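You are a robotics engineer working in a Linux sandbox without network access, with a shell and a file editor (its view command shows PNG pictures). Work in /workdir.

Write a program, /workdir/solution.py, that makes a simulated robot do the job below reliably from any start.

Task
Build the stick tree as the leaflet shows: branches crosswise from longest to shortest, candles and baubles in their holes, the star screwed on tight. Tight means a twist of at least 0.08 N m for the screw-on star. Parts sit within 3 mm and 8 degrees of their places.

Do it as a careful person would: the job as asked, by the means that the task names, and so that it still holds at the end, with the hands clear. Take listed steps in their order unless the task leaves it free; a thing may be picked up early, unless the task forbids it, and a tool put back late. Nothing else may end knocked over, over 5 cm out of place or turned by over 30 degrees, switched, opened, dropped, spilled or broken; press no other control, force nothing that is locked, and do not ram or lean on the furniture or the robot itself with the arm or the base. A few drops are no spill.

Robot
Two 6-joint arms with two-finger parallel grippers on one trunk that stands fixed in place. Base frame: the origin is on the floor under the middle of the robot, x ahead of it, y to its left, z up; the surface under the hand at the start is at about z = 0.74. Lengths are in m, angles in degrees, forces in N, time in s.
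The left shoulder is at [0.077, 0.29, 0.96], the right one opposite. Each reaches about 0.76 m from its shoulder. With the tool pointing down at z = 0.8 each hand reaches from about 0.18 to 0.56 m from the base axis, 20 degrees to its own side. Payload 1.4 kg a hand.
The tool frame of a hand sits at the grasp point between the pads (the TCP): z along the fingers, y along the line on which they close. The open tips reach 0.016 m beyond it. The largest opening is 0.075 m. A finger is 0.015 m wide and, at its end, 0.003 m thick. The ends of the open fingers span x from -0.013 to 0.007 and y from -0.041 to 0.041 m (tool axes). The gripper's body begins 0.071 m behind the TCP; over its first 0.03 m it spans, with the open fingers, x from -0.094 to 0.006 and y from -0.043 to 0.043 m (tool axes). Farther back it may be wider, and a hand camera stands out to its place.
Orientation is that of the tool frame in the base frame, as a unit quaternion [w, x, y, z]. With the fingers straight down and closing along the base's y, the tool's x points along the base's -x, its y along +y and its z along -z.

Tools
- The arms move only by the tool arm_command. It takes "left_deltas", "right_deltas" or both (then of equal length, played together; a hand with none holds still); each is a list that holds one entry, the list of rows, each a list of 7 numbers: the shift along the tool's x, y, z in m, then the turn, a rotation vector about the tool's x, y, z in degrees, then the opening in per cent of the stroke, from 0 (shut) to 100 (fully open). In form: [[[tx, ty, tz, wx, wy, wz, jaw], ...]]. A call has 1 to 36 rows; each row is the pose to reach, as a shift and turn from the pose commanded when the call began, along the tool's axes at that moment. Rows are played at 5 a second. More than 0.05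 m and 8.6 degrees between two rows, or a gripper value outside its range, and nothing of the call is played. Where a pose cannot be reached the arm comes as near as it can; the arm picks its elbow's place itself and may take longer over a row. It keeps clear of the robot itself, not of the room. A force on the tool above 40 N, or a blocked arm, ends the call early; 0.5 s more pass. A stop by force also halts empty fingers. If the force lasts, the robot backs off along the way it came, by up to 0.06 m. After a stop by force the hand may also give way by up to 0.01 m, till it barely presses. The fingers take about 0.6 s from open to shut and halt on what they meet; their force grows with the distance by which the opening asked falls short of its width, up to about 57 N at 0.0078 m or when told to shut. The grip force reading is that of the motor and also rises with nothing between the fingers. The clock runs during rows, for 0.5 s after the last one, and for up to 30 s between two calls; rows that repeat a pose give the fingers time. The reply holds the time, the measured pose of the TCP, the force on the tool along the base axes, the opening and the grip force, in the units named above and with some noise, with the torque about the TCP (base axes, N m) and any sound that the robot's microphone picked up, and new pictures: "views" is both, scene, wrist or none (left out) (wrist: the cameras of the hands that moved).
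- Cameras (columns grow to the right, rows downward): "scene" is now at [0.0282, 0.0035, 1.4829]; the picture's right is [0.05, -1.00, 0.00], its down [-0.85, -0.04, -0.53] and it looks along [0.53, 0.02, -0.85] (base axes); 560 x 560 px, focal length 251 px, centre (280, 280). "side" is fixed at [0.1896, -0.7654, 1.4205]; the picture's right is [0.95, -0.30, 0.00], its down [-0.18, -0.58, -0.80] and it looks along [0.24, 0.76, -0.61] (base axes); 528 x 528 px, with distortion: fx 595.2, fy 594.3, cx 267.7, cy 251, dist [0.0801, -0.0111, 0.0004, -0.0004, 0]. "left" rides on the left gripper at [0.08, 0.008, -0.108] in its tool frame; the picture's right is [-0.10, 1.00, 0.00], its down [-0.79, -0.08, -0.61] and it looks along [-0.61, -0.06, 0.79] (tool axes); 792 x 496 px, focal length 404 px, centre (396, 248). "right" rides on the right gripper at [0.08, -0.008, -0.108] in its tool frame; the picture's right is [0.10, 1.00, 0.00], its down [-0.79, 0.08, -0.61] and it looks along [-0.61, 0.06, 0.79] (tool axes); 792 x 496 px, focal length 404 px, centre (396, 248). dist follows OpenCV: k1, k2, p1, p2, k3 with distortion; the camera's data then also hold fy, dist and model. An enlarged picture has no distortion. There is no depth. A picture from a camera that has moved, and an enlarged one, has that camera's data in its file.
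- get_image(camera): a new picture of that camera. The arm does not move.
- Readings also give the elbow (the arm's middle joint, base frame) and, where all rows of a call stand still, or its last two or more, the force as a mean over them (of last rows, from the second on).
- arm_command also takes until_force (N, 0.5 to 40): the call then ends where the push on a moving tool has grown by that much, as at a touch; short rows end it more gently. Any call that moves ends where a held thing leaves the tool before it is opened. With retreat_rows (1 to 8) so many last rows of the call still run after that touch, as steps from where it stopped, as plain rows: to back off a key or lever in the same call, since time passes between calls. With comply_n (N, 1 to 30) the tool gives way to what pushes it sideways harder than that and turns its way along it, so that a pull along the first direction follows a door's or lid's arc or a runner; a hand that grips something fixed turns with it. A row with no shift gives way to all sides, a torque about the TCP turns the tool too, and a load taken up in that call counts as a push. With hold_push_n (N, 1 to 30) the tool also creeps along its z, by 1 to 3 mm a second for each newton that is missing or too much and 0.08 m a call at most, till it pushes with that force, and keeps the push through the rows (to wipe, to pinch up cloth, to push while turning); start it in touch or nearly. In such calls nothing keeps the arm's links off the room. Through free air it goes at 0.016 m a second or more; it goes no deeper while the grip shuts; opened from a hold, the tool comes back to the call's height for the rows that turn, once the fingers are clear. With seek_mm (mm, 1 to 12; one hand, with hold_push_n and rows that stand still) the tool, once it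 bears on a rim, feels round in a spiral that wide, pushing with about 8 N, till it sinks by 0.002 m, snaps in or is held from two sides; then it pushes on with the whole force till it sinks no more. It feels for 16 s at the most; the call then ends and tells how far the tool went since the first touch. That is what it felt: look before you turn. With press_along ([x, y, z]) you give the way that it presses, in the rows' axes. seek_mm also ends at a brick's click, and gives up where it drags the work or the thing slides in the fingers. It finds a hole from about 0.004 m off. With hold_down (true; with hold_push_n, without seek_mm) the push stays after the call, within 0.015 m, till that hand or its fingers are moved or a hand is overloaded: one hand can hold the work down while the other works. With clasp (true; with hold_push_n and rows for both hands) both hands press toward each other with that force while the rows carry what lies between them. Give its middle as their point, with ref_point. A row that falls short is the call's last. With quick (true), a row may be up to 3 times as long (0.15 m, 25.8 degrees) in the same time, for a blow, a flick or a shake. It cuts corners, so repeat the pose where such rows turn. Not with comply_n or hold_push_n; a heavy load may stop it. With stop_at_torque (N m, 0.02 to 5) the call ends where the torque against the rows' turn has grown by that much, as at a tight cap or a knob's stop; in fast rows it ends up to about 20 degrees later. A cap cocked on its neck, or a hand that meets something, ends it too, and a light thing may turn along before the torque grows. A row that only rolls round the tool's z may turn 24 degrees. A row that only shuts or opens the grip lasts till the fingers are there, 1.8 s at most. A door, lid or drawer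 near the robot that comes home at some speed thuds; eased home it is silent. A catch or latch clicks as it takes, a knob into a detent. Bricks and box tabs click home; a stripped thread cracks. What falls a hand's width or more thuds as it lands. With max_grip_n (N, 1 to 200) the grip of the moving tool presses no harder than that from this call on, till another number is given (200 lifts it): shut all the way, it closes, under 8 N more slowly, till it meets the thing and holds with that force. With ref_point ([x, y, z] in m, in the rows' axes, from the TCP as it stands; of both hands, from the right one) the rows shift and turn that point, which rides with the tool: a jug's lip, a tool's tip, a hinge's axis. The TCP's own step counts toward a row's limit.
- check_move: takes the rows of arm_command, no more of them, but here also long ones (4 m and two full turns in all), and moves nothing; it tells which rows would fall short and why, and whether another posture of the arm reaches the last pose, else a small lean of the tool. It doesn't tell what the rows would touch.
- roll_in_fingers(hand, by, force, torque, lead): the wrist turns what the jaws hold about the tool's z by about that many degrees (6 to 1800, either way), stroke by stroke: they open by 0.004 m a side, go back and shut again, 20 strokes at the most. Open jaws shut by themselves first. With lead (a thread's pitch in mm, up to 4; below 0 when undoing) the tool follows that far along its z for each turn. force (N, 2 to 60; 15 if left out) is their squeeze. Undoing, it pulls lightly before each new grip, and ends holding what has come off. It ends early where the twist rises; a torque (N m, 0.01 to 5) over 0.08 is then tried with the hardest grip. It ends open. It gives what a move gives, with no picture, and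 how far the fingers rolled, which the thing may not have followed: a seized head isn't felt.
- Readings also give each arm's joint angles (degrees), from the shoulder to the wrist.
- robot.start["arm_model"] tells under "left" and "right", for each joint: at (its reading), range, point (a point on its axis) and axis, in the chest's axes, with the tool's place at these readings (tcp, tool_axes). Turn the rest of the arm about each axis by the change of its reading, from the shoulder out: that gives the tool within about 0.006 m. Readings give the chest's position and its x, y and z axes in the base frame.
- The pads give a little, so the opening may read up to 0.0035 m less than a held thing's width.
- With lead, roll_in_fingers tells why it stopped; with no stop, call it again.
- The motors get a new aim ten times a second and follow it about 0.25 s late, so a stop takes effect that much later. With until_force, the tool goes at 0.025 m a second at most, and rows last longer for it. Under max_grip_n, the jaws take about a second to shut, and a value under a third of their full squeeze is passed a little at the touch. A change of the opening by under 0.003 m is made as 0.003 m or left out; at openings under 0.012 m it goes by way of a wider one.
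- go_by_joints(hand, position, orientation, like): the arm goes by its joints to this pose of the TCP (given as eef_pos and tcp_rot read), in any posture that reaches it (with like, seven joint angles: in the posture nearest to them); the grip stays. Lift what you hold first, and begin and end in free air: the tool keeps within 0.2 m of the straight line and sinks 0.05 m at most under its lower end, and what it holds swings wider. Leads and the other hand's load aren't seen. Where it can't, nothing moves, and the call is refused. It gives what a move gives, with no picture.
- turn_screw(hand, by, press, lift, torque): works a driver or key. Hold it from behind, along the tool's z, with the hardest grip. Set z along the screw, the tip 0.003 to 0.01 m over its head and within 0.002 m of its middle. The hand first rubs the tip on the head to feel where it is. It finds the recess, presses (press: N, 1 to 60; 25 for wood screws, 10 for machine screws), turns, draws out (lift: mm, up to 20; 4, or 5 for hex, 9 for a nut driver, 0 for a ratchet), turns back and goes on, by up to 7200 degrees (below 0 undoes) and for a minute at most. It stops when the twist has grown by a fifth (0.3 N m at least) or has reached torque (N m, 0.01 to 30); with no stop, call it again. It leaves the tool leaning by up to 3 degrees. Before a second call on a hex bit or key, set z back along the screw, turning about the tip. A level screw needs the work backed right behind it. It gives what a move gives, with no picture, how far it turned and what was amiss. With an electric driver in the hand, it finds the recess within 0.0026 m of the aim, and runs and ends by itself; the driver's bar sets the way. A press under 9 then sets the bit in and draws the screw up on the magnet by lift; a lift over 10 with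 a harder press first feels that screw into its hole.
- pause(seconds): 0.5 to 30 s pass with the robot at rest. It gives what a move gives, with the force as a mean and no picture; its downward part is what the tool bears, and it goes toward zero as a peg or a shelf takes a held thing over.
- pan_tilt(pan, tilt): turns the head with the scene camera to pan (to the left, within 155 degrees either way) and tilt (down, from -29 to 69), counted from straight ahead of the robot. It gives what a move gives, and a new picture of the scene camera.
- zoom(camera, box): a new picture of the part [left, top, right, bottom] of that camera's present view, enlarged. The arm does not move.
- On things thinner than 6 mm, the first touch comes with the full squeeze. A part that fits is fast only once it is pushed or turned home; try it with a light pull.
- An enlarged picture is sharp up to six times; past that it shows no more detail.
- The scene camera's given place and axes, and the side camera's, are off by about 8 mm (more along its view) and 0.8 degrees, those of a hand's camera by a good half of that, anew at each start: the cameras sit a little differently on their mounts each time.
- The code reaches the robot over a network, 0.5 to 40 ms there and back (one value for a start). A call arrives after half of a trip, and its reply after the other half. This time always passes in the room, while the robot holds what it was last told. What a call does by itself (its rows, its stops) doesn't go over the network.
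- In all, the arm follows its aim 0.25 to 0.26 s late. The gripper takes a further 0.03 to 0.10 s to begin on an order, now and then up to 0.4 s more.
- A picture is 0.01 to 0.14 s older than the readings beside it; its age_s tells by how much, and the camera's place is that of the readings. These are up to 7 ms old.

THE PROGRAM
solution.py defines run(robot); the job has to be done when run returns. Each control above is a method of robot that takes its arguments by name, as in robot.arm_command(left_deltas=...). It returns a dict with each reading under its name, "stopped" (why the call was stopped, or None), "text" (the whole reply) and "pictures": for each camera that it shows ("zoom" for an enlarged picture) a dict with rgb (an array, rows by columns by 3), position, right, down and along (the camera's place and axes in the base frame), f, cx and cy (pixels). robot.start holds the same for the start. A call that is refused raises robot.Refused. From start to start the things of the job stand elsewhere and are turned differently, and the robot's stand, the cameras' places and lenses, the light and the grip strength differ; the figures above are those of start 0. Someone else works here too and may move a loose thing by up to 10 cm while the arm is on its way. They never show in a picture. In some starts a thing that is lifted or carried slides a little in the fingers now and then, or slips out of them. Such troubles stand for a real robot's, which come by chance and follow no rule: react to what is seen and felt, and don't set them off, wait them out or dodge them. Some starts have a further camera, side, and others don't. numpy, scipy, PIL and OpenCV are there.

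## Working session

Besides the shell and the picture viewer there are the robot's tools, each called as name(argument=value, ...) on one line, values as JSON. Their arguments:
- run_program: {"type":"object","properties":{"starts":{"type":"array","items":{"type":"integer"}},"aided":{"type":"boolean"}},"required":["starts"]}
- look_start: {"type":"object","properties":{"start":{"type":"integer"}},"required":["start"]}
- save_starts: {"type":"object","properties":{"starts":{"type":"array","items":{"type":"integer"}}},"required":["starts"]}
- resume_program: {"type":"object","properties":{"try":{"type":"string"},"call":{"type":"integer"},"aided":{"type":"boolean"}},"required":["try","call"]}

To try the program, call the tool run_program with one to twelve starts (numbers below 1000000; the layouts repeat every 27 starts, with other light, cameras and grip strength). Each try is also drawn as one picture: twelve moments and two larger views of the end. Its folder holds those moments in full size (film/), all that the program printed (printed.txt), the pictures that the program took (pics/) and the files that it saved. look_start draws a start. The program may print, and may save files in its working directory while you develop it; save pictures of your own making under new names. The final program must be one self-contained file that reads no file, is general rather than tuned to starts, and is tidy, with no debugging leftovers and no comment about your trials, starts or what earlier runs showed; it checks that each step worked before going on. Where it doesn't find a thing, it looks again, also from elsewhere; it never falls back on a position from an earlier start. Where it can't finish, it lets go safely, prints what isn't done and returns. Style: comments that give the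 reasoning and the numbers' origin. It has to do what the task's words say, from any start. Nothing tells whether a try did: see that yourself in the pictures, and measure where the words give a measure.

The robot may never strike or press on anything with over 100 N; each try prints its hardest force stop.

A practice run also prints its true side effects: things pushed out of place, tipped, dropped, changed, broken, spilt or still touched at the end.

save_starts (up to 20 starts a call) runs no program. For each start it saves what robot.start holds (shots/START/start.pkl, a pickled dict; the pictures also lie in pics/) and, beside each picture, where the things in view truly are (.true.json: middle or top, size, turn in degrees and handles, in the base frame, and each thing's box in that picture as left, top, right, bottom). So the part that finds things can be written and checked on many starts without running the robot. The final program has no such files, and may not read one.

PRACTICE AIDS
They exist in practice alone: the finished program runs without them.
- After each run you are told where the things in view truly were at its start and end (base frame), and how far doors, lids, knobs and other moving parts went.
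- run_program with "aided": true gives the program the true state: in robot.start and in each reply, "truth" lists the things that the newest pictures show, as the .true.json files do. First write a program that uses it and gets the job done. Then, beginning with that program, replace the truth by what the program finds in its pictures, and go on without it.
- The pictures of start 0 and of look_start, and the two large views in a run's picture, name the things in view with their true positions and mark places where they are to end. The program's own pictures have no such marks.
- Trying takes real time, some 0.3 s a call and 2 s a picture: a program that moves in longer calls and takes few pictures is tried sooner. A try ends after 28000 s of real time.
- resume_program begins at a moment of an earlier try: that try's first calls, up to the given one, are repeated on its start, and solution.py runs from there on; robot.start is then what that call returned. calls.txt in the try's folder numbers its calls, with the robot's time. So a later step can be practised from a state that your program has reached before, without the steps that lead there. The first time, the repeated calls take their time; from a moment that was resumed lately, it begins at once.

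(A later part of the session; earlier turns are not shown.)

```bash
cd /workdir && cat src/job.py
```

```text
# ---------------------------------------------------------------- the job

SWING = 90  # the hand turns the star this far at a time; its tips and its faces take turns between the pads


class Seat:
    """A part's place in the tree: `local` in the frame of the part that carries it, reached from `depth` above."""

    def __init__(self, name, local, depth, on=None):
        self.name, self.local, self.depth, self.on, self.thing = name, local, depth, on, None

    def upright(self, foot):
        """Its pose in a tree with no play in its holes."""
        return (self.on.upright(foot) if self.on else foot.T) @ self.local

    def pose(self, foot):
        """Its pose on the part that carries it. Pictures hardly tell how the rod leans once the branches hide it."""
        return self.on.thing.T @ self.local if self.on and self.on.on and self.on.thing else self.upright(foot)


def leaflet():
    """The seats in the leaflet's order. Of the ornaments those at the back come first, while there is most room."""
    rod = Seat("rod", pose(None, (0, 0, SOCKET_TOP - SOCKET_DEPTH)), SOCKET_DEPTH)
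    branches = []
    for level in range(len(BRANCH_LENGTHS)):
        under = SOCKET_DEPTH + level * BRANCH_HEIGHT
        branches.append(Seat(f"branch {level + 1}", pose(rot_z(0 if level % 2 else 90), (0, 0, under + BRANCH_HEIGHT / 2)),
                             ROD_LENGTH - under, rod))
    ornaments = [Seat(ORNAMENT_ON[level], pose(None, (end * (BRANCH_LENGTHS[level] / 2 - HOLE_FROM_END), 0,
                                                      BRANCH_HEIGHT / 2 - STEM_LENGTH)), STEM_LENGTH, branches[level])
                 for level in (1, 0, 5, 4) for end in (1, -1)]
    star = Seat("star", pose(None, (0, 0, BRANCH_HEIGHT / 2 + STAR_SEAT)), branches[-1].depth - BRANCH_HEIGHT - STAR_SEAT, branches[-1])
    return [rod, *branches, *ornaments, star]


def facing(T, like):
    """The turn of T by a multiple of 90 degrees about its z that comes nearest to the pose `like`."""
    return pose(rot_z(90 * round(heading(T[:3, :3].T @ like[:3, 0]) / 90)))


def eased(start, end):
    """Angles from start to end, 6 degrees apart on the average, that set off and stop gently."""
    n = 1 + int(abs(end - start) / 6) + 2 * (abs(end - start) > 15)
    return start + (end - start) * (1 - np.cos(np.linspace(0, np.pi, n + 1)[1:])) / 2


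class Job(Handler):

    def __init__(self, robot):
        super().__init__(robot)
        self.seats, self.tight = leaflet(), False
        self.safe = {}  # the poses at which parts were found to stay within reach

    def empty_seats(self, name=None):
        return [seat for seat in self.seats if seat.thing is None and name in (None, seat.name)]

    def touched(self):
        """Pictures hardly tell how the rod is turned, but its socket keeps it square; ornaments go with their branches."""
        super().touched()
        for seat in self.seats:
            if seat.thing and seat.name == "rod":
                seat.thing.T = seat.thing.T @ pose(rot_z(heading(seat.thing.T[:3, :3].T @ self.bench.foot.T[:3, 0])))
            elif seat.thing and seat.name in ORNAMENTS:
                seat.thing.T = seat.pose(self.bench.foot)

    def spot_of(self, seat, solids):
        T = seat.pose(self.bench.foot)
        if seat.name in ORNAMENTS:
            return hole_spot(seat.name, T, solids)
        if seat.name == "star":
            return Spot(seat.name, [shifted(T, (seat.depth - SLEEVE_SLIDE - 0.001) * UP)], 0.016, solids, True, SWING)
        return Spot(seat.name, [T], seat.depth + 0.012, solids, True)

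    # ---- getting hold of the next part

    def outlook(self, thing):
        """The loose parts that will be gone when a part's turn comes, and the parts of the tree that will have come."""
        empty = self.empty_seats()
        before = empty[:[seat.name for seat in empty].index(thing.name)]
        names = [seat.name for seat in before] + [thing.name]
        return ([t for t in self.bench.loose if t.name in names],
                [part(seat.name, seat.upright(self.bench.foot)) for seat in before])

    def make_room(self):
        """Move the parts away that the growing tree would put out of reach, while they can still be taken."""
        arms = self.arms.values()
        for thing in list(self.bench.loose):
            if thing in self.safe and gap(thing.T, self.safe[thing])[0] < 0.006 or thing not in self.bench.loose:
                continue
            gone, come = self.outlook(thing)
            later = best_move(arms, self.where_it_lies(thing, gone, come))
            if come and (later is None or later[0] > 4.5 and best_move(arms, self.where_it_lies(thing), limit=later[0] - 2)):
                goals = [self.spot_of(seat, self.solids(gone, come)) for seat in self.empty_seats(thing.name)[-2:]]
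                plan = self.plan_shift(thing, goals, gone, come)
                DEV.say('endangered', thing.name, thing.p.round(3), bool(plan))
                if plan is None:
                    continue
                self.shift(*plan)
            self.safe[thing] = thing.T

    def plan_move(self, things, seats):
        """The thing that is easiest to bring to the first seat that any of them can be brought to: that thing,
        a Reach at it and the seat; or None."""
        spots = [self.where_it_lies(thing) for thing in things]
        for seat in seats if things else ():
            goal = self.spot_of(seat, self.solids([t for t in things if t in self.bench.loose]))
            moves = [(move, t) for t, spot in zip(things, spots) if (move := best_move(self.arms.values(), goal, spot))]
            if moves:
                (cost, place, take), thing = min(moves, key=lambda m: m[0][0])
                DEV.say('fetch', seat.name, self.seats.index(seat), take.arm.hand, 'cost %.1f' % cost, 'play', take.play, place.play, 'hold', (take.hold.T[:3, 3] * 1000).round(), take.hold.T[:3, 2].round(2))
                return thing, take, seat

    def fetch(self, seats):
        """Pick up a part in a hold that serves at one of the seats, and return the arm and that seat.

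        Ornaments that lie go first, as few seats suit them. The hole at the back may call for a level hand,
        which can take an ornament only out of another hole of the tree. Else the part is laid down afresh."""
        name = seats[0].name
        for _ in range(6):
            loose = [t for t in self.bench.loose if t.name == name]
            lying = [t for t in loose if lies(t)]
            lenders = {seat.thing: seat for seat in self.seats[self.seats.index(seats[0]):] if seat.name == name and seat.thing}
            goals = [self.spot_of(seat, self.solids(loose)) for seat in seats]
            move = self.plan_move(lying, seats)
            shift = None if move else first(self.plan_shift(t, goals) for t in lying)
            if not shift:
                move = move or self.plan_move(loose, seats[:1]) or self.plan_move(list(lenders), seats[:1]) or self.plan_move(loose, seats[1:])
            if move:
                thing, take, seat = move
                if thing in lenders:
                    self.vacate(lenders[thing])
                    self.bench.loose.append(thing)
                self.pick(thing, take)
                return take.arm, seat
            self.shift(*(shift or first(self.plan_shift(t, goals, anyhow=anyhow) for anyhow in (False, True) for t in loose)
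                         or self.plan_clearing(loose)))
        raise Trouble(f"the {name} stays out of reach")

    def plan_clearing(self, things):
        """A part that is in the way of taking one of the things, and how to shift it."""
        for thing, other in itertools.product(things, self.bench.loose):
            near = other is not thing and Solids([other]).gap(moved_beads(thing.T, thing.shape.beads)) < 0.1
            if near and best_move(self.arms.values(), self.where_it_lies(thing, [other])):
                if shift := self.plan_shift(other, [], anyhow=True):
                    return shift
        raise Trouble(f"there is no way to take the {things[0].name}")

    # ---- setting it into the tree

    def thread_on(self, arm, seat):
        """Lower the rod into its socket, or a branch over the rod. Returns the Reach, and the eyes that watch."""
        foot, rod = self.bench.foot, self.seats[0]
        reach = self.carry(arm, self.spot_of(seat, self.solids()))
        turn = facing(seat.upright(foot), reach.T)
        entered = seat.depth - (ROD_LENGTH - ROD_SHAFT)

        def over(height):
            """A branch meets the rod where that leans to, and draws it upright on the way down."""
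            lean = apply(rod.thing.T, ROD_NECK * UP) - apply(rod.upright(foot), ROD_NECK * UP) if seat.on else 0
            share = np.clip(1 - (entered - height) / min(entered, 0.036), 0, 1)
            return shifted(seat.upright(foot), share * lean * np.array([1, 1, 0]) + height * UP) @ turn

        mouth = over(seat.depth)[:3, 3] - (BRANCH_HEIGHT / 2 * UP if seat.on else 0)
        eyes = self.watch(arm, reach.tools(), [mouth + h * UP for h in (-0.02 if seat.on else 0.002, 0.01, 0.035)]), mouth
        steps = [seat.depth - 0.007, seat.depth - 0.019]
        steps += list(np.linspace(steps[-1], -0.002, 2 + int(steps[-1] / 0.045))[1:])
        for attempt in range(4):
            self.line_up(arm, lambda: over(seat.depth + 0.006), (0.0012, 0.0012, 0.003), eyes, rod.thing or foot)
            for height in steps:
                goal = over(height) @ inv(arm.grip)
                self.line(arm, goal, 0.005 if height > entered - 0.01 else 0.008, free=False)
                DEV.say('lowered to %.3f' % height, (difference(arm.tool(), goal) * 1000).round(1))
                if arm.tool()[2, 3] - goal[2, 3] > 0.0045 - min(height, 0):
                    break
            else:
                return reach, eyes
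            DEV.say('JAM')
            self.line(arm, over(seat.depth + 0.012) @ inv(arm.grip), 0.008, free=False)
            self.touched()
        raise Trouble(f"the {seat.name} jams")

    def fill(self, seats):
        """Bring a part into one of these seats, and see that it sits there."""
        arm, seat = self.fetch(seats)
        thing = arm.held
        if seat.name in ORNAMENTS or seat.name == "star":
            reach, eyes = self.stick_in(arm, self.spot_of(seat, self.solids()), seat.on.thing, seat.local, seat.depth)
        else:
            reach, eyes = self.thread_on(arm, seat)
        T = seat.pose(self.bench.foot)
        if seat.name == "star":  # a quarter turn starts the thread before the fingers leave it
            tool = arm.tool()
            self.glide(arm, [arm.solve(turned(tool, np.radians(a) * UP, T[:3, 3])) for a in eased(0, -SWING)], free=False)
            T = arm.tool() @ arm.grip
        self.take_in(seat, thing, T)
        self.let_go(reach)
        self.look(*eyes)
        DEV.say('left', seat.name, '%.2f %d' % (thing.score, thing.seen), (difference(thing.T, seat.pose(self.bench.foot)) * 1000).round(1), 'foot', (difference(self.bench.foot.T, self.bench.frame) * 1000).round(1))
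        if not (self.sits(seat) or self.confirm(seat)):
            self.vacate(seat)
            raise Trouble(f"the {seat.name} does not sit in its place")

    def take_in(self, seat, thing, T):
        seat.thing, thing.T = thing, T
        self.bench.built.append(thing)
        self.touched()

    def vacate(self, seat):
        self.bench.built.remove(seat.thing)
        seat.thing = None

    def sits(self, seat):
        """Whether the last look showed a seat's part in its place. The star may still be high on its thread."""
        off = inv(seat.pose(self.bench.foot)) @ seat.thing.T
        high = seat.depth - 0.002 if seat.name == "star" and not self.tight else 0.002
        aside = 0.0025 + (0 if seat.name in ORNAMENTS else 0.02 * (seat.thing.p[2] - BOARD_TOP))  # the rod leans in its socket
        return seat.thing.seen >= 12 and seat.thing.score > 0.6 and np.linalg.norm(off[:2, 3]) < aside and off[2, 3] < high and off[2, 2] > 0.99

    def confirm(self, seat):
        """Whether a seat's part shows in its place from one of three sides."""
        middle, sights = apply(seat.thing.T, seat.thing.shape.bounds[0]), []
        points = middle + 0.02 * np.array([(0, 0, 0), (0, 0, 1)])
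        for arm in 2 * sorted(self.arms.values(), key=lambda arm: np.linalg.norm(arm.shoulder - middle)):
            self.park(self.other(arm))
            q = self.viewpoint(arm, points, lambda sight: 0.2 / np.linalg.norm(sight) - max([0] + [unit(sight) @ s for s in sights]), but=[seat.thing])
            if q is not None and len(sights) < 3:
                self.travel(arm, q, FULL_OPENING)
                sights.append(unit(middle - arm.camera().p))
                self.touched()
                self.look([arm])
                DEV.say('confirm', seat.name, '%.2f %d' % (seat.thing.score, seat.thing.seen), (difference(seat.thing.T, seat.pose(self.bench.foot)) * 1000).round(1))
                if self.sits(seat):
                    return True
        return False

    def screw_down(self):
        """Turn the star in strokes till it is tight.

        The wrist's torque reading is mostly friction, but the loose foot is a fine torque wrench: it slips on
        the board at about 0.17 N m, twice what is asked. So the last turns go in small steps, and end when
        the other hand's camera sees the foot begin to turn."""
        seat, foot = self.seats[-1], self.bench.foot
        star = seat.thing

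        def tool(azimuth, lower=0.0):
            """The pads lie at the level pair of tips, and go round the foot's axis, so that they don't drag the tree."""
            R = tool_axes(azimuth, 60)
            return pose(R, (*foot.p[:2], star.p[2] + STAR_TIPS - lower) - R @ (-0.004, 0, 0.006))

        def sweep(arm):
            return [tool(heading(foot.p - arm.shoulder) + a) for a in range(-45, 56, 20)]

        def foot_heading():
            view = View(self.hand_picture(eyes[1]), eyes[1].camera()) if eyes[1:] else self.head_view(corners)
            star_pose = star.T
            if self.bench.find_tree(view.fixed(), self.covers(), 0) < 0.5:
                raise Trouble("the foot is not to be seen")
            star.T = star_pose
            return heading(foot.T[:, 0])

        corners = apply(foot.T, [(0.06 * x, 0.06 * y, 0.022) for x in (-1, 1) for y in (-1, 1)])
        arm = max(self.arms.values(), key=lambda arm: min(arm.room(arm.solve(T)) for T in sweep(arm)) + 5 * (gap(arm.tool(), star.T)[0] < 0.12))
        end, now = heading(foot.p - arm.shoulder) - 45, None
        self.park(self.other(arm))
        heights, torques = [], []
        while not self.tight:
            start = end + 55 + wrap(heading(star.T[:, 0]) - end - 55, SWING)
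            if now is None:
                self.travel(arm, arm.solve(stand_off(tool(start))), FULL_OPENING)
                eyes = self.watch(arm, sweep(arm), corners)
                self.line(arm, tool(start), 0.008)
            else:
                self.glide(arm, [arm.solve(tool(a)) for a in eased(now, start)])
            self.touched()
            star.doubt = ((0.002,) * 3, (2, 2, 6))
            self.look(eyes, None if len(eyes) > 1 else foot.p)
            heights.append((inv(seat.pose(foot)) @ star.T)[2, 3])
            DEV.say('stroke', len(heights), 'height %.2f' % (heights[-1] * 1000), 'score %.2f foot %.2f %d' % (star.score, foot.score, foot.seen), (difference(foot.T, self.bench.frame)[:2] * 1000).round(1), 'yaw %.1f' % heading(foot.T[:, 0]), 'top', ((seat.on.thing.p - foot.p)[:2] * 1000).round(1), 'tq', torques[-1:])
            # With a pitch of 1 mm, eight strokes bring it 2 mm down.
            if min(star.score, foot.score) < 0.5 or len(heights) > 8 and heights[-9] - heights[-1] < 0.0005:
                raise Trouble("the star does not follow its thread")
            self.set_jaw(arm, 0, 0, 0, max_grip_n=8)
            now, step = start, SWING + 10 if heights[-1] > 0.0007 else 10  # a stroke is 0.25 mm, a height good to 0.15
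            before = foot_heading() if step == 10 else None
            while now > end and not self.tight:
                angles = eased(now, max(end, now - step))
                reply = self.glide(arm, [arm.solve(tool(a, 0.0015)) for a in angles], free=False)
                star.T, now = pose(rot_z(angles[-1] - now) @ star.T[:3, :3], star.p), angles[-1]
                torques.append(reply[arm.hand + "_wrist_torque"][2])
                if before is not None:
                    self.tight = wrap(before - foot_heading()) > 3.5
                    step = 3 if torques[-1] > np.median(torques) + 0.05 else step
                    DEV.say('   step', '%.0f' % (now - end), 'tq', torques[-1], 'yaw %.1f' % heading(foot.T[:, 0]), 'op', arm.opening)
            self.set_jaw(arm, *3 * [FULL_OPENING], max_grip_n=200)
        self.line(arm, stand_off(arm.tool()), 0.008)

    # ---- the whole

    def account_for(self, name):
        """Look for parts of a name that are not known to be anywhere. One may have dropped into its seat."""
        for look_further in (self.survey, *[partial(self.try_seat, seat) for seat in self.empty_seats(name)], partial(self.search, name)):
            if name in self.bench.missing(self.wanted()):
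                look_further()

    def try_seat(self, seat):
        DEV.say('try seat', self.seats.index(seat))
        T = self.spot_of(seat, self.solids()).poses[0][0] if seat.name == "star" else seat.pose(self.bench.foot)
        self.take_in(seat, part(seat.name, T), T)
        if not self.confirm(seat):
            self.vacate(seat)

    def inspect(self):
        """See that every part of the finished tree shows in its place. The rod is hidden by then."""
        unseen = self.seats[:0:-1]
        while unseen:
            seat = unseen[0]
            if not self.confirm(seat):
                if seat.name in ORNAMENTS:
                    self.vacate(seat)
                raise Trouble(f"the {seat.name} does not show in its place")
            unseen = [seat for seat in unseen if not self.sits(seat)]

    def next_step(self):
        """Do what is due, and return whether the tree is finished."""
        empty = self.empty_seats()
        if empty:
            name = empty[0].name
            self.account_for(name)
            if not any(t.name == name for t in self.bench.loose) and self.empty_seats(name):
                raise Trouble(f"the {name} is not to be seen")
            self.make_room()
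            if self.empty_seats(name):
                self.fill(self.empty_seats(name))
        elif not self.tight:
            self.screw_down()
        else:
            self.inspect()
            return True
        return False

    def build(self):
        """Go through the steps. After a trouble the hands are emptied and the table is looked over again."""
        troubles = []
        for _ in range(3 * len(self.seats)):
            try:
                if troubles:
                    self.empty_hands()
                    self.survey()
                if self.next_step():
                    return
                DEV.save(self, 'n%d' % len(self.bench.built))
                troubles = []
            except (Trouble, self.robot.Refused) as trouble:
                DEV.say('TROUBLE', trouble)
                troubles.append(trouble)
                if len(troubles) == 8:
                    raise
        raise Trouble("too much went wrong")
```

```bash
cd /workdir && cat src/rig.py src/scout.py
```

```text
# ---------------------------------------------------------------- moving and looking


# How far a held part may lie from where it was last seen, in the tool's axes: the pads keep it centred and aligned.
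GRIPPED = ((0.0015, 0.0005, 0.0015), (1, 2, 1))
SLIDING = ((0.005, 0.0005, 0.005), (1.5, 5, 1.5))


class Trouble(Exception):
    """A step did not go as it was planned."""


def in_axes(R, covariance):
    """A covariance of shift and turn, turned by R."""
    M = np.kron(np.eye(2), R)
    return M @ doubt_matrix(covariance) @ M.T


class Rig:
    """The robot, with what is known of its arms and of the table."""

    def __init__(self, robot):
        self.robot = robot
        self.arms = {hand: Arm(hand, robot.start) for hand in HANDS}
        self.rng = np.random.default_rng(1)
        self.bench = self.head = self.head_lens = self.views = None

    def other(self, arm):
        return self.arms[OTHER[arm.hand]]

    def note(self, reply, moved=None, path=()):
        for arm in self.arms.values():
            if arm.hand + "_eef_pos" in reply:
                arm.moved(list(path) if arm is moved else [], read_angles(reply, arm.hand))
                arm.opening = max(0.0, reply[arm.hand + "_gripper_width"])
        return reply

    def anchor(self, arm, aim):
        """Rows count from the commanded pose, which only this call sets outright."""
        T = forward(arm.hand, np.clip(aim, JOINT_LOW + 0.01, JOINT_HIGH - 0.01))
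        x, y, z, w = Rotation.from_matrix(T[:3, :3]).as_quat().tolist()
        self.note(self.robot.go_by_joints(hand=arm.hand, position=T[:3, 3].tolist(), orientation=[w, x, y, z]))
        arm.aim, arm.adrift = inverse(arm.hand, T), False

    def play(self, arm, aims, jaw=None, **options):
        """Command these motor angles, a row each."""
        arm.jaw = arm.jaw if jaw is None else min(jaw, FULL_OPENING)
        rows, last = [], arm.aim
        for aim in aims:
            aim = np.clip(aim, JOINT_LOW + 0.003, JOINT_HIGH - 0.003)
            far, turn = gap(forward(arm.hand, last), forward(arm.hand, aim))
            n = 1 + int(max(far / 0.047, turn / 8.0))  # under the limits for a row
            rows += [last + (aim - last) * (i + 1) / n for i in range(n)]
            last = aim
        for chunk in (rows[i:i + 36] for i in range(0, len(rows), 36)):
            back, deltas, path = inv(forward(arm.hand, arm.aim)), [], [arm.read]
            down, up = (arm.lead(going, chunk[-1]) for going in (-1, 1))
            for aim in chunk:
                D = back @ forward(arm.hand, aim)
                deltas.append([*D[:3, 3].tolist(), *np.degrees(rotvec(D[:3, :3])).tolist(), 100 * arm.jaw / FULL_OPENING])
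                path.append(np.clip(path[-1], aim - up, aim - down))
            reply = self.robot.arm_command(**{arm.hand + "_deltas": [deltas]}, **options)
            # Over a long way the rows tell best how a joint came to rest; over a short one the readings do.
            path = np.where(np.ptp(path, axis=0) > 0.02, np.array(path) - path[-1] + read_angles(reply, arm.hand), arm.read)
            self.note(reply, arm, path)
            arm.aim = chunk[-1]
            self.check(reply)
        return reply

    def check(self, reply):
        """A call that ends early leaves both arms commanded to about where they are."""
        cut_short = reply["stopped"] or "out of reach" in reply["text"]
        for arm in self.arms.values() if cut_short else ():
            arm.aim, arm.adrift = arm.read.copy(), True
        for arm in self.arms.values():
            if arm.held and arm.opening < 0.003:  # no part is thinner than its stem, 6 mm
                name, arm.held = arm.held.name, None
                raise Trouble(f"the {name} slipped out of the fingers")
        if cut_short:
            raise Trouble(reply["stopped"] or "an arm fell short")

    def glide(self, arm, path, free=True, **options):
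        """Follow true joint angles, a row each, with the command leading each joint by its lag. The wrist is slow
        and needs two more rows at the end. A move that is `free` of all touch shows how large the lags are."""
        start = turning = arm.q
        going, aims, steps = np.zeros(6), [], np.diff([start] + path, axis=0)
        for q, step in zip(path, steps):
            way = np.sign(q - turning) * (abs(q - turning) > 0.002)
            going = np.where(way != 0, way, going)
            turning = np.where((q - turning) * going > 0, q, turning)
            aims.append(arm.motors(q) - arm.model[LASH] * np.where(going != 0, going, arm.lash) + arm.lead(going, q, step))
        reply = self.play(arm, aims + 2 * aims[-1:], **options)
        if free:
            # A joint that had hardly any way to go at the end may not have moved at all.
            run_up = ((path[-1] - np.array([start] + path)) * going).max(0)
            going = going * (run_up > 1.5 * np.sqrt(np.diag(arm.scatter(arm.q))))
            arm.lash = np.where(going != 0, going, arm.lash)
            DEV.log.note('lag', hand=arm.hand, going=going, q=arm.q, lag=arm.aim - arm.read, told=arm.lead(going, arm.q, steps[-1]), way=abs(arm.q - start).max(), last=steps[-1], held=arm.held and arm.held.name, load=arm.lead(going, arm.q) - arm.lag_terms(going, arm.q, 0.0) @ arm.lag)
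            arm.learn_lag(going, abs(arm.q - start).max(), steps[-1])
        return reply

    def obstacles(self, arm, but=()):
        return Solids(self.bench.things(but) + self.bench.room, self.other(arm).beads())

    def travel(self, arm, goal, jaw=None):
        """Go through free air to true joint angles, the slower the closer things are."""
        solids = Solids(self.bench.things() + self.bench.room + [self.bench.carpet], self.other(arm).beads())
        carried = arm.carried(None if jaw is None else max(jaw, arm.opening))
        way = None
        unsure = math.sqrt(np.trace(arm.camera().doubt[:3, :3]))
        for margin in (0.022 + unsure, 0.01 + unsure):
            way = way or find_way(arm.q, goal, lambda q: arm.beads(q, carried), arm.room, solids, margin, self.rng)
        if way is None:
            raise Trouble(f"no free way for the {arm.hand} arm")
        path, step = [], 0.008
        for a, b in zip(way, way[1:]):
            s = 0.0
            while s < 1:
                beads = arm.beads(a + s * (b - a), carried)
                rate = max(100 * np.linalg.norm(arm.beads(a + (s + 0.01) * (b - a), carried) - beads, axis=1).max(), 1e-6)
                step = min(0.045, step + 0.015, 0.006 + 0.6 * max(solids.gap(beads), 0), 0.01 + 0.5 * (1 - s) * rate)
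                s = min(1.0, s + step / rate)
                path.append(a + s * (b - a))
        self.glide(arm, path, jaw=jaw)
        DEV.say('travel', arm.hand, len(path), 'rows, miss', (difference(arm.tool(), arm.tool(goal))[:3] * 1000).round(1), np.degrees(arm.q - goal).round(2), arm.held and arm.held.name)

    def line(self, arm, T, step=0.01, **options):
        """Take the tool straight to a pose."""
        start = arm.tool()
        far, turn = gap(start, T)
        n = 1 + int(max(far, turn / 400) / step)
        path = [arm.solve(blend(start, T, (i + 1) / n)) for i in range(n)]
        if min(arm.room(q) for q in path) < -1:
            raise Trouble(f"a straight way is out of the {arm.hand} arm's reach")
        return self.glide(arm, path, **options)

    def run_up(self, arm, q, away=UP):
        """A small step back from joint angles q, toward `away`, from which every joint has a way to go.

        Each command lands with a scatter that the joints share. It cancels at the tool only if all of them
        move; with one of them stuck, the others put the tool some millimetres off."""
        J = jacobian(arm.hand, q)
        steps = np.random.default_rng(0).normal(size=(3000, 6)) * (1, 1, 1, 2, 2, 2) + (*away, 0, 0, 0)
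        backs = steps @ np.linalg.pinv(J, 0.01).T
        backs *= (2.2 * np.sqrt(np.diag(arm.scatter(q))) / abs(backs)).max(1, keepdims=True)
        steps = backs @ J.T
        along = np.maximum(steps[:, :3] @ away, 0.001)
        aside = np.linalg.norm(steps[:, :3] - along[:, None] * away, axis=1)
        return backs[np.argmin(aside + 0.25 * along + 0.05 * np.linalg.norm(steps[:, 3:], axis=1))]

    def settle(self, arm, T, point=(0, 0, 0), within=(0.001, 0.001, 0.001), tries=6, away=UP):
        """Bring a point of the tool to where it is at pose T, by the readings, in as many short run-ups as
        it takes. Returns what is still missing."""
        q = arm.solve(T)
        if arm.room(q) < -1:
            raise Trouble(f"a pose is out of the {arm.hand} arm's reach")
        back = q + self.run_up(arm, q, away)
        for attempt in range(tries + 1):
            miss = apply(T, point) - apply(arm.tool(), point)
            DEV.say('   settle', (miss * 1000).round(1), 'back', (difference(arm.tool(back), T)[:3] * 1000).round(1) if not attempt else '')
            if attempt == tries or (abs(miss) < within).all() and gap(T, arm.tool())[1] < 1.2:
                return miss
            self.glide(arm, [back, back, q])

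    def set_jaw(self, arm, *openings, **options):
        """Take the jaws through these openings, a row each."""
        rows = [[0, 0, 0, 0, 0, 0, 100 * min(1.0, max(0.0, opening / FULL_OPENING))] for opening in openings]
        arm.jaw = rows[-1][6] / 100 * FULL_OPENING
        self.check(self.note(self.robot.arm_command(**{arm.hand + "_deltas": [rows]}, **options)))

    def covers(self, cameras=None):
        return [Cover(arm.beads(carried=arm.carried(held=False)), 0.002, (cameras or {}).get(arm.hand))
                for arm in self.arms.values()]

    def hand_picture(self, arm):
        picture = self.robot.get_image(camera=arm.hand)["pictures"][arm.hand]
        arm.moved([], nearest_angles(arm.hand, told_pose(picture) @ inv(arm.told_mount), arm.read))
        return picture

    def head_view(self, points, size=None):
        """An enlarged picture from the head that holds the points, stitched from several if need be."""
        f, centre, width = self.head_lens
        local = apply(inv(self.head.T), points)
        uv = centre + f * local[:, :2] / local[:, 2:]
        size = size or int(np.clip(np.ptp(uv, axis=0).max(), width / 6 + 1, width))
        edges = []
        for low, high in zip(np.clip(uv.min(0), 0, width), np.clip(uv.max(0), 0, width)):
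            n = max(1, int(np.ceil((high - low - 12) / (size - 10))))
            starts = np.linspace(low, high - size, n) if n > 1 else np.array([(low + high - size) / 2])
            edges.append(np.clip(starts, 0, width - size).astype(int).tolist())
        pictures = [self.robot.zoom(camera="scene", box=[x, y, x + size, y + size])["pictures"]["zoom"]
                    for x, y in itertools.product(*edges)]
        return View(stitched(pictures), self.head)

    def find_held(self, arm, views, others):
        """A part may have slid between the pads, and pivoted about the line on which they close."""
        tool, best = arm.tool(), None
        views = [view.fixed() for view in views]
        for pivot in (None, 0, 7, -7, 15, -15, 25, -25, 40, -40):
            T = tool @ turned(arm.grip, (0, np.radians(pivot or 0), 0), np.array([0, 0, 0.008]))
            guess = Thing(arm.held.shape, T, in_axes(tool[:3, :3], GRIPPED if pivot is None else SLIDING))
            traces = fit([(view, guess) for view in views], others, 0 if pivot is None else 0.008, (3, 2, 1.2), 5)
            score = agreement(traces) * min(1, sum(t.n for t in traces) / 30)
            if best is None or score > best[0] + 0.04:
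                best = score, guess.T
            if best[0] > 0.82:
                break
        DEV.say('   held', arm.held.name, '%.2f' % best[0], pivot, (difference(inv(tool) @ best[1], arm.grip) * 1000).round(1))
        return best[1]

    def look(self, arms, head_at=None):
        """Fit all that the hands' cameras show, and the head's around `head_at`: the arms' models, the parts and
        what is held are brought up to date. Each part gets `seen`, its count of edge points, and `score`."""
        pictures = [self.hand_picture(arm) for arm in arms]
        cameras = {hand: arm.camera() for hand, arm in self.arms.items()}
        views = [View(picture, cameras[arm.hand]) for arm, picture in zip(arms, pictures)]
        if head_at is not None:
            views.append(self.head_view(head_at + 0.1 * np.array([(0, -1, 0.3), (0, 1, -1)])))
        self.views, holders = views, [arm for arm in self.arms.values() if arm.held]
        covers = self.covers(cameras) + self.bench.room[1:]
        for arm in holders:
            arm.held.T = self.find_held(arm, views, self.bench.things() + covers)
            arm.held.carrier, arm.held.doubt = cameras[arm.hand], in_axes(arm.tool()[:3, :3], GRIPPED)
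        things = self.bench.things() + [arm.held for arm in holders]
        before = [t.T for t in things]
        pairs = [(view, t) for view in views for t in things if view.shows(t)]
        unsure = max(leeway(view, self.bench.fixed[0]) for view in views) > 0.008
        traces = fit(pairs, things + covers, None, (5, 4, 2, 1.2) if unsure else (3, 1.8, 1.2))
        trusted = all(agreement([t for t in traces if t.view is view]) > 0.45 for view in views[:len(arms)])
        for thing, T in zip(things, before):
            own = [t for t in traces if t.thing is thing]
            thing.seen, thing.score = sum(t.n for t in own), agreement(own)
            if thing.carrier is None and thing.doubt is not None:
                if surprise(thing, T) > 25:
                    thing.score = 0.0
                if trusted and thing.score > 0.65:
                    thing.doubt = thing.covariance + doubt_matrix(FLAT_DRIFT if thing is self.bench.foot else DRIFT)
                else:
                    thing.T = T
        for arm in holders:
            if arm.held.score > 0.4:
                arm.grip = arm.mount @ inv(cameras[arm.hand].T) @ arm.held.T
            arm.held.carrier = None
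        for arm in arms if trusted else ():
            if hasattr(cameras[arm.hand], "covariance"):
                arm.learn(cameras[arm.hand])
        DEV.look(self, views, traces)
        return trusted
# ---------------------------------------------------------------- getting to know the table

KIT = ["rod", "star"] + [f"branch {i + 1}" for i in range(len(BRANCH_LENGTHS))] + 4 * ["candle", "bauble"]
PARKED = {hand: pose(tool_axes(0, 0), (0.26, 0.42 * SIDE[hand], 1.0)) for hand in HANDS}  # out of the head's view


class Scout(Rig):
    """Finds the parts, and places to look at them from."""

    def wake(self):
        """Take the arms out of the way, find the foot, and fit the head's and the hands' cameras."""
        for arm in self.arms.values():
            self.anchor(arm, inverse(arm.hand, shifted(forward(arm.hand, arm.read), (-0.01, 0, 0.01))))
            self.line(arm, PARKED[arm.hand], 0.04, jaw=FULL_OPENING)
            camera = Thing(None, arm.told_mount.copy(), (0.004, 0.3))
            fingers = Thing(finger_outline(FULL_OPENING), np.eye(4))
            views = [View(picture, camera) for picture in (self.robot.start["pictures"][arm.hand], self.hand_picture(arm))]
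            traces = fit([(view, fingers) for view in views], search=0.008, rounds=(4, 3, 2, 1.2), spacing=4)
            DEV.say('fingers', arm.hand, [round(t.agreement(), 2) for t in traces], difference(camera.T, arm.told_mount) * 1000)
            arm.camera_mount = camera.T
            arm.adopt()
        for pan, tilt in ((0, 58), (0, 48), (20, 58), (-20, 58)):
            picture = self.robot.pan_tilt(pan=pan, tilt=tilt)["pictures"]["scene"]
            self.head = Thing(None, told_pose(picture), (0.02, 2), "head")
            self.head_lens = picture["f"], np.array([picture["cx"], picture["cy"]]), picture["rgb"].shape[1]
            foot = find_foot(View(picture, self.head))
            if foot is not None:
                break
        else:
            raise Trouble("the tree's foot is not to be seen")
        view = self.table_view(foot)
        closer = find_foot(view)
        self.bench = Bench(foot if closer is None else closer)
        fit([(view, thing) for thing in self.bench.things() if thing.name != "board"], search=0.012, rounds=(4, 3))
        traces = fit([(view, thing) for thing in self.bench.things()], rounds=(3, 2, 1.2))
        DEV.say('head', [round(t.agreement(), 2) for t in traces], self.bench.frame[:3, 3], heading(self.bench.frame[:, 0]))
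        self.head.doubt = 4 * self.head.covariance  # it was fitted to things that are only a few pixels high
        self.survey(view)
        for arm in self.arms.values():
            self.calibrate(arm)

    def table_view(self, foot):
        corners = list(itertools.product((-0.24, 0.3), (-0.56, 0.56), (0,)))
        return self.head_view(apply(foot, corners), 160)

    def wanted(self):
        """The names of the parts that should lie about."""
        placed = self.bench.built + [arm.held for arm in self.arms.values() if arm.held]
        return list((Counter(KIT) - Counter(t.name for t in placed)).elements())

    def park(self, arm):
        if gap(arm.tool(), PARKED[arm.hand])[0] > 0.04:
            self.travel(arm, arm.solve(PARKED[arm.hand]))
        if arm.adrift:
            self.anchor(arm, arm.aim)

    def survey(self, view=None):
        """Bring the loose parts up to date with the head's camera."""
        if view is None:
            for arm in self.arms.values():
                self.park(arm)
            view = self.table_view(self.bench.frame)
        view.camera = self.head.copy()
        self.bench.look_over(view, self.wanted(), self.covers())
        self.overview = view
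        DEV.say('survey', [(t.name, t.p.round(3).tolist()) for t in self.bench.loose], 'missing', self.bench.missing(self.wanted()))

    def viewpoint(self, arm, points, merit=None, avoid=None, margin=0.02, distances=(0.18, 0.22, 0.28), but=()):
        """Joint angles from which a hand's camera sees the points past its own fingers, or None. `merit` rates
        a line of sight (camera to points); the arm keeps `margin` from all things and from the beads `avoid`."""
        points = np.atleast_2d(points)
        other = self.other(arm)
        things = self.bench.things() + self.bench.room
        solids = Solids(things, other.beads() if avoid is None else np.vstack([avoid, other.beads()]))
        screens = self.bench.things(but) + self.bench.room + [Cover(other.beads(carried=other.carried(held=False)))]
        options = []
        for azimuth, pitch in itertools.product(range(-180, 180, 15), range(0, 110, 15)):
            R = tool_axes(azimuth, pitch)
            for far, aside in itertools.product(distances, (0, -0.4, 0.4)):
                sight = far * R @ unit((-0.32, aside, 0.95))  # 20 degrees over the picture's middle, clear of the fingertips
                q = arm.solve(pose(R, points.mean(0) - sight - R @ arm.mount[:3, 3]))
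                if arm.room(q) > 5:
                    worth = (merit(sight) if merit else 0.2 / far) - 0.1 * abs(aside) - 0.02 * abs(q - arm.q).sum()
                    options.append((worth, points.mean(0) - sight, q))
        best = None, None
        for worth, eye, q in sorted(options, key=lambda o: -o[0]):
            if best[0] is not None and worth <= best[0]:
                break
            worth -= hidden(eye, points, screens, 0.001).mean()
            if (best[0] is None or worth > best[0]) and solids.gap(arm.beads(q)) > margin:
                best = worth, q
        return best[1]

    def search(self, name):
        """Look for a part with the hands' cameras, first where the head does not see: under and behind the tree."""
        grid = [(x, y, BOARD_TOP + 0.01) for x in np.arange(0.12, 0.7, 0.04) for y in np.arange(-0.52, 0.53, 0.04)]
        bench = self.bench
        left = np.array([p for p in grid if bench.on_table(p)])
        left = left[Solids(bench.fixed[:3] + [bench.foot] + bench.room).gaps(np.pad(left, ((0, 0), (0, 1)))) > 0.005]
        in_sight = ~hidden(self.head.p, left, bench.things() + bench.room[1:] + self.covers(), 0.015)
        left = left[np.argsort(np.linalg.norm(left - bench.foot.p, axis=1) + in_sight)]
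        for _ in range(16):
            if not len(left) or name not in bench.missing(self.wanted()):
                break
            apart = np.linalg.norm(left - left[0], axis=1)
            done = apart < 0.03
            for arm in sorted(self.arms.values(), key=lambda arm: np.linalg.norm(arm.shoulder - left[0])):
                self.park(self.other(arm))
                q = self.viewpoint(arm, left[apart < 0.1], lambda sight: -0.3 * unit(sight)[2], None, 0.03, (0.25, 0.32))
                if q is not None:
                    self.travel(arm, q, FULL_OPENING)
                    self.look([arm])
                    view = self.views[0].fixed()
                    bench.look_over(view, self.wanted(), self.covers())
                    near = view.inside(view.project(left)[0], 50) & (np.linalg.norm(left - view.camera.p, axis=1) < 0.45)
                    done |= near & ~hidden(view.camera.p, left, bench.things() + self.covers(), 0.005)
                    DEV.say('search', arm.hand, left[0], done.sum(), 'of', len(left), bench.missing(self.wanted()))
                    break
            left = left[~done]

    def calibrate(self, arm):
        """Look at the table from a few very different postures, which settles the arm's model."""
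        for turn in range(8):
            spot = apply(self.bench.frame, (0.04, SIDE[arm.hand] * (0.0, 0.16, -0.04, 0.1)[turn % 4], 0.03))
            toward = tool_axes(SIDE[arm.hand] * (-35, -85, -10, 40, -70, 0, 70, -40)[turn], (40, 60, 75, 45, 40, 30, 50, 70)[turn])[:, 2]
            unsure = math.sqrt(np.trace(arm.camera().doubt[:3, :3]))
            q = self.viewpoint(arm, spot, lambda sight: unit(sight) @ toward, None, 0.035 + 1.5 * unsure, (0.24, 0.3, 0.38))
            if q is not None:
                self.travel(arm, q)
                before = arm.tool()
                ok = self.look([arm])
                DEV.say('calib', arm.hand, ok, 'unsure %.1f' % (unsure * 1000), 'moved', gap(before, arm.tool()))
        self.park(arm)
```

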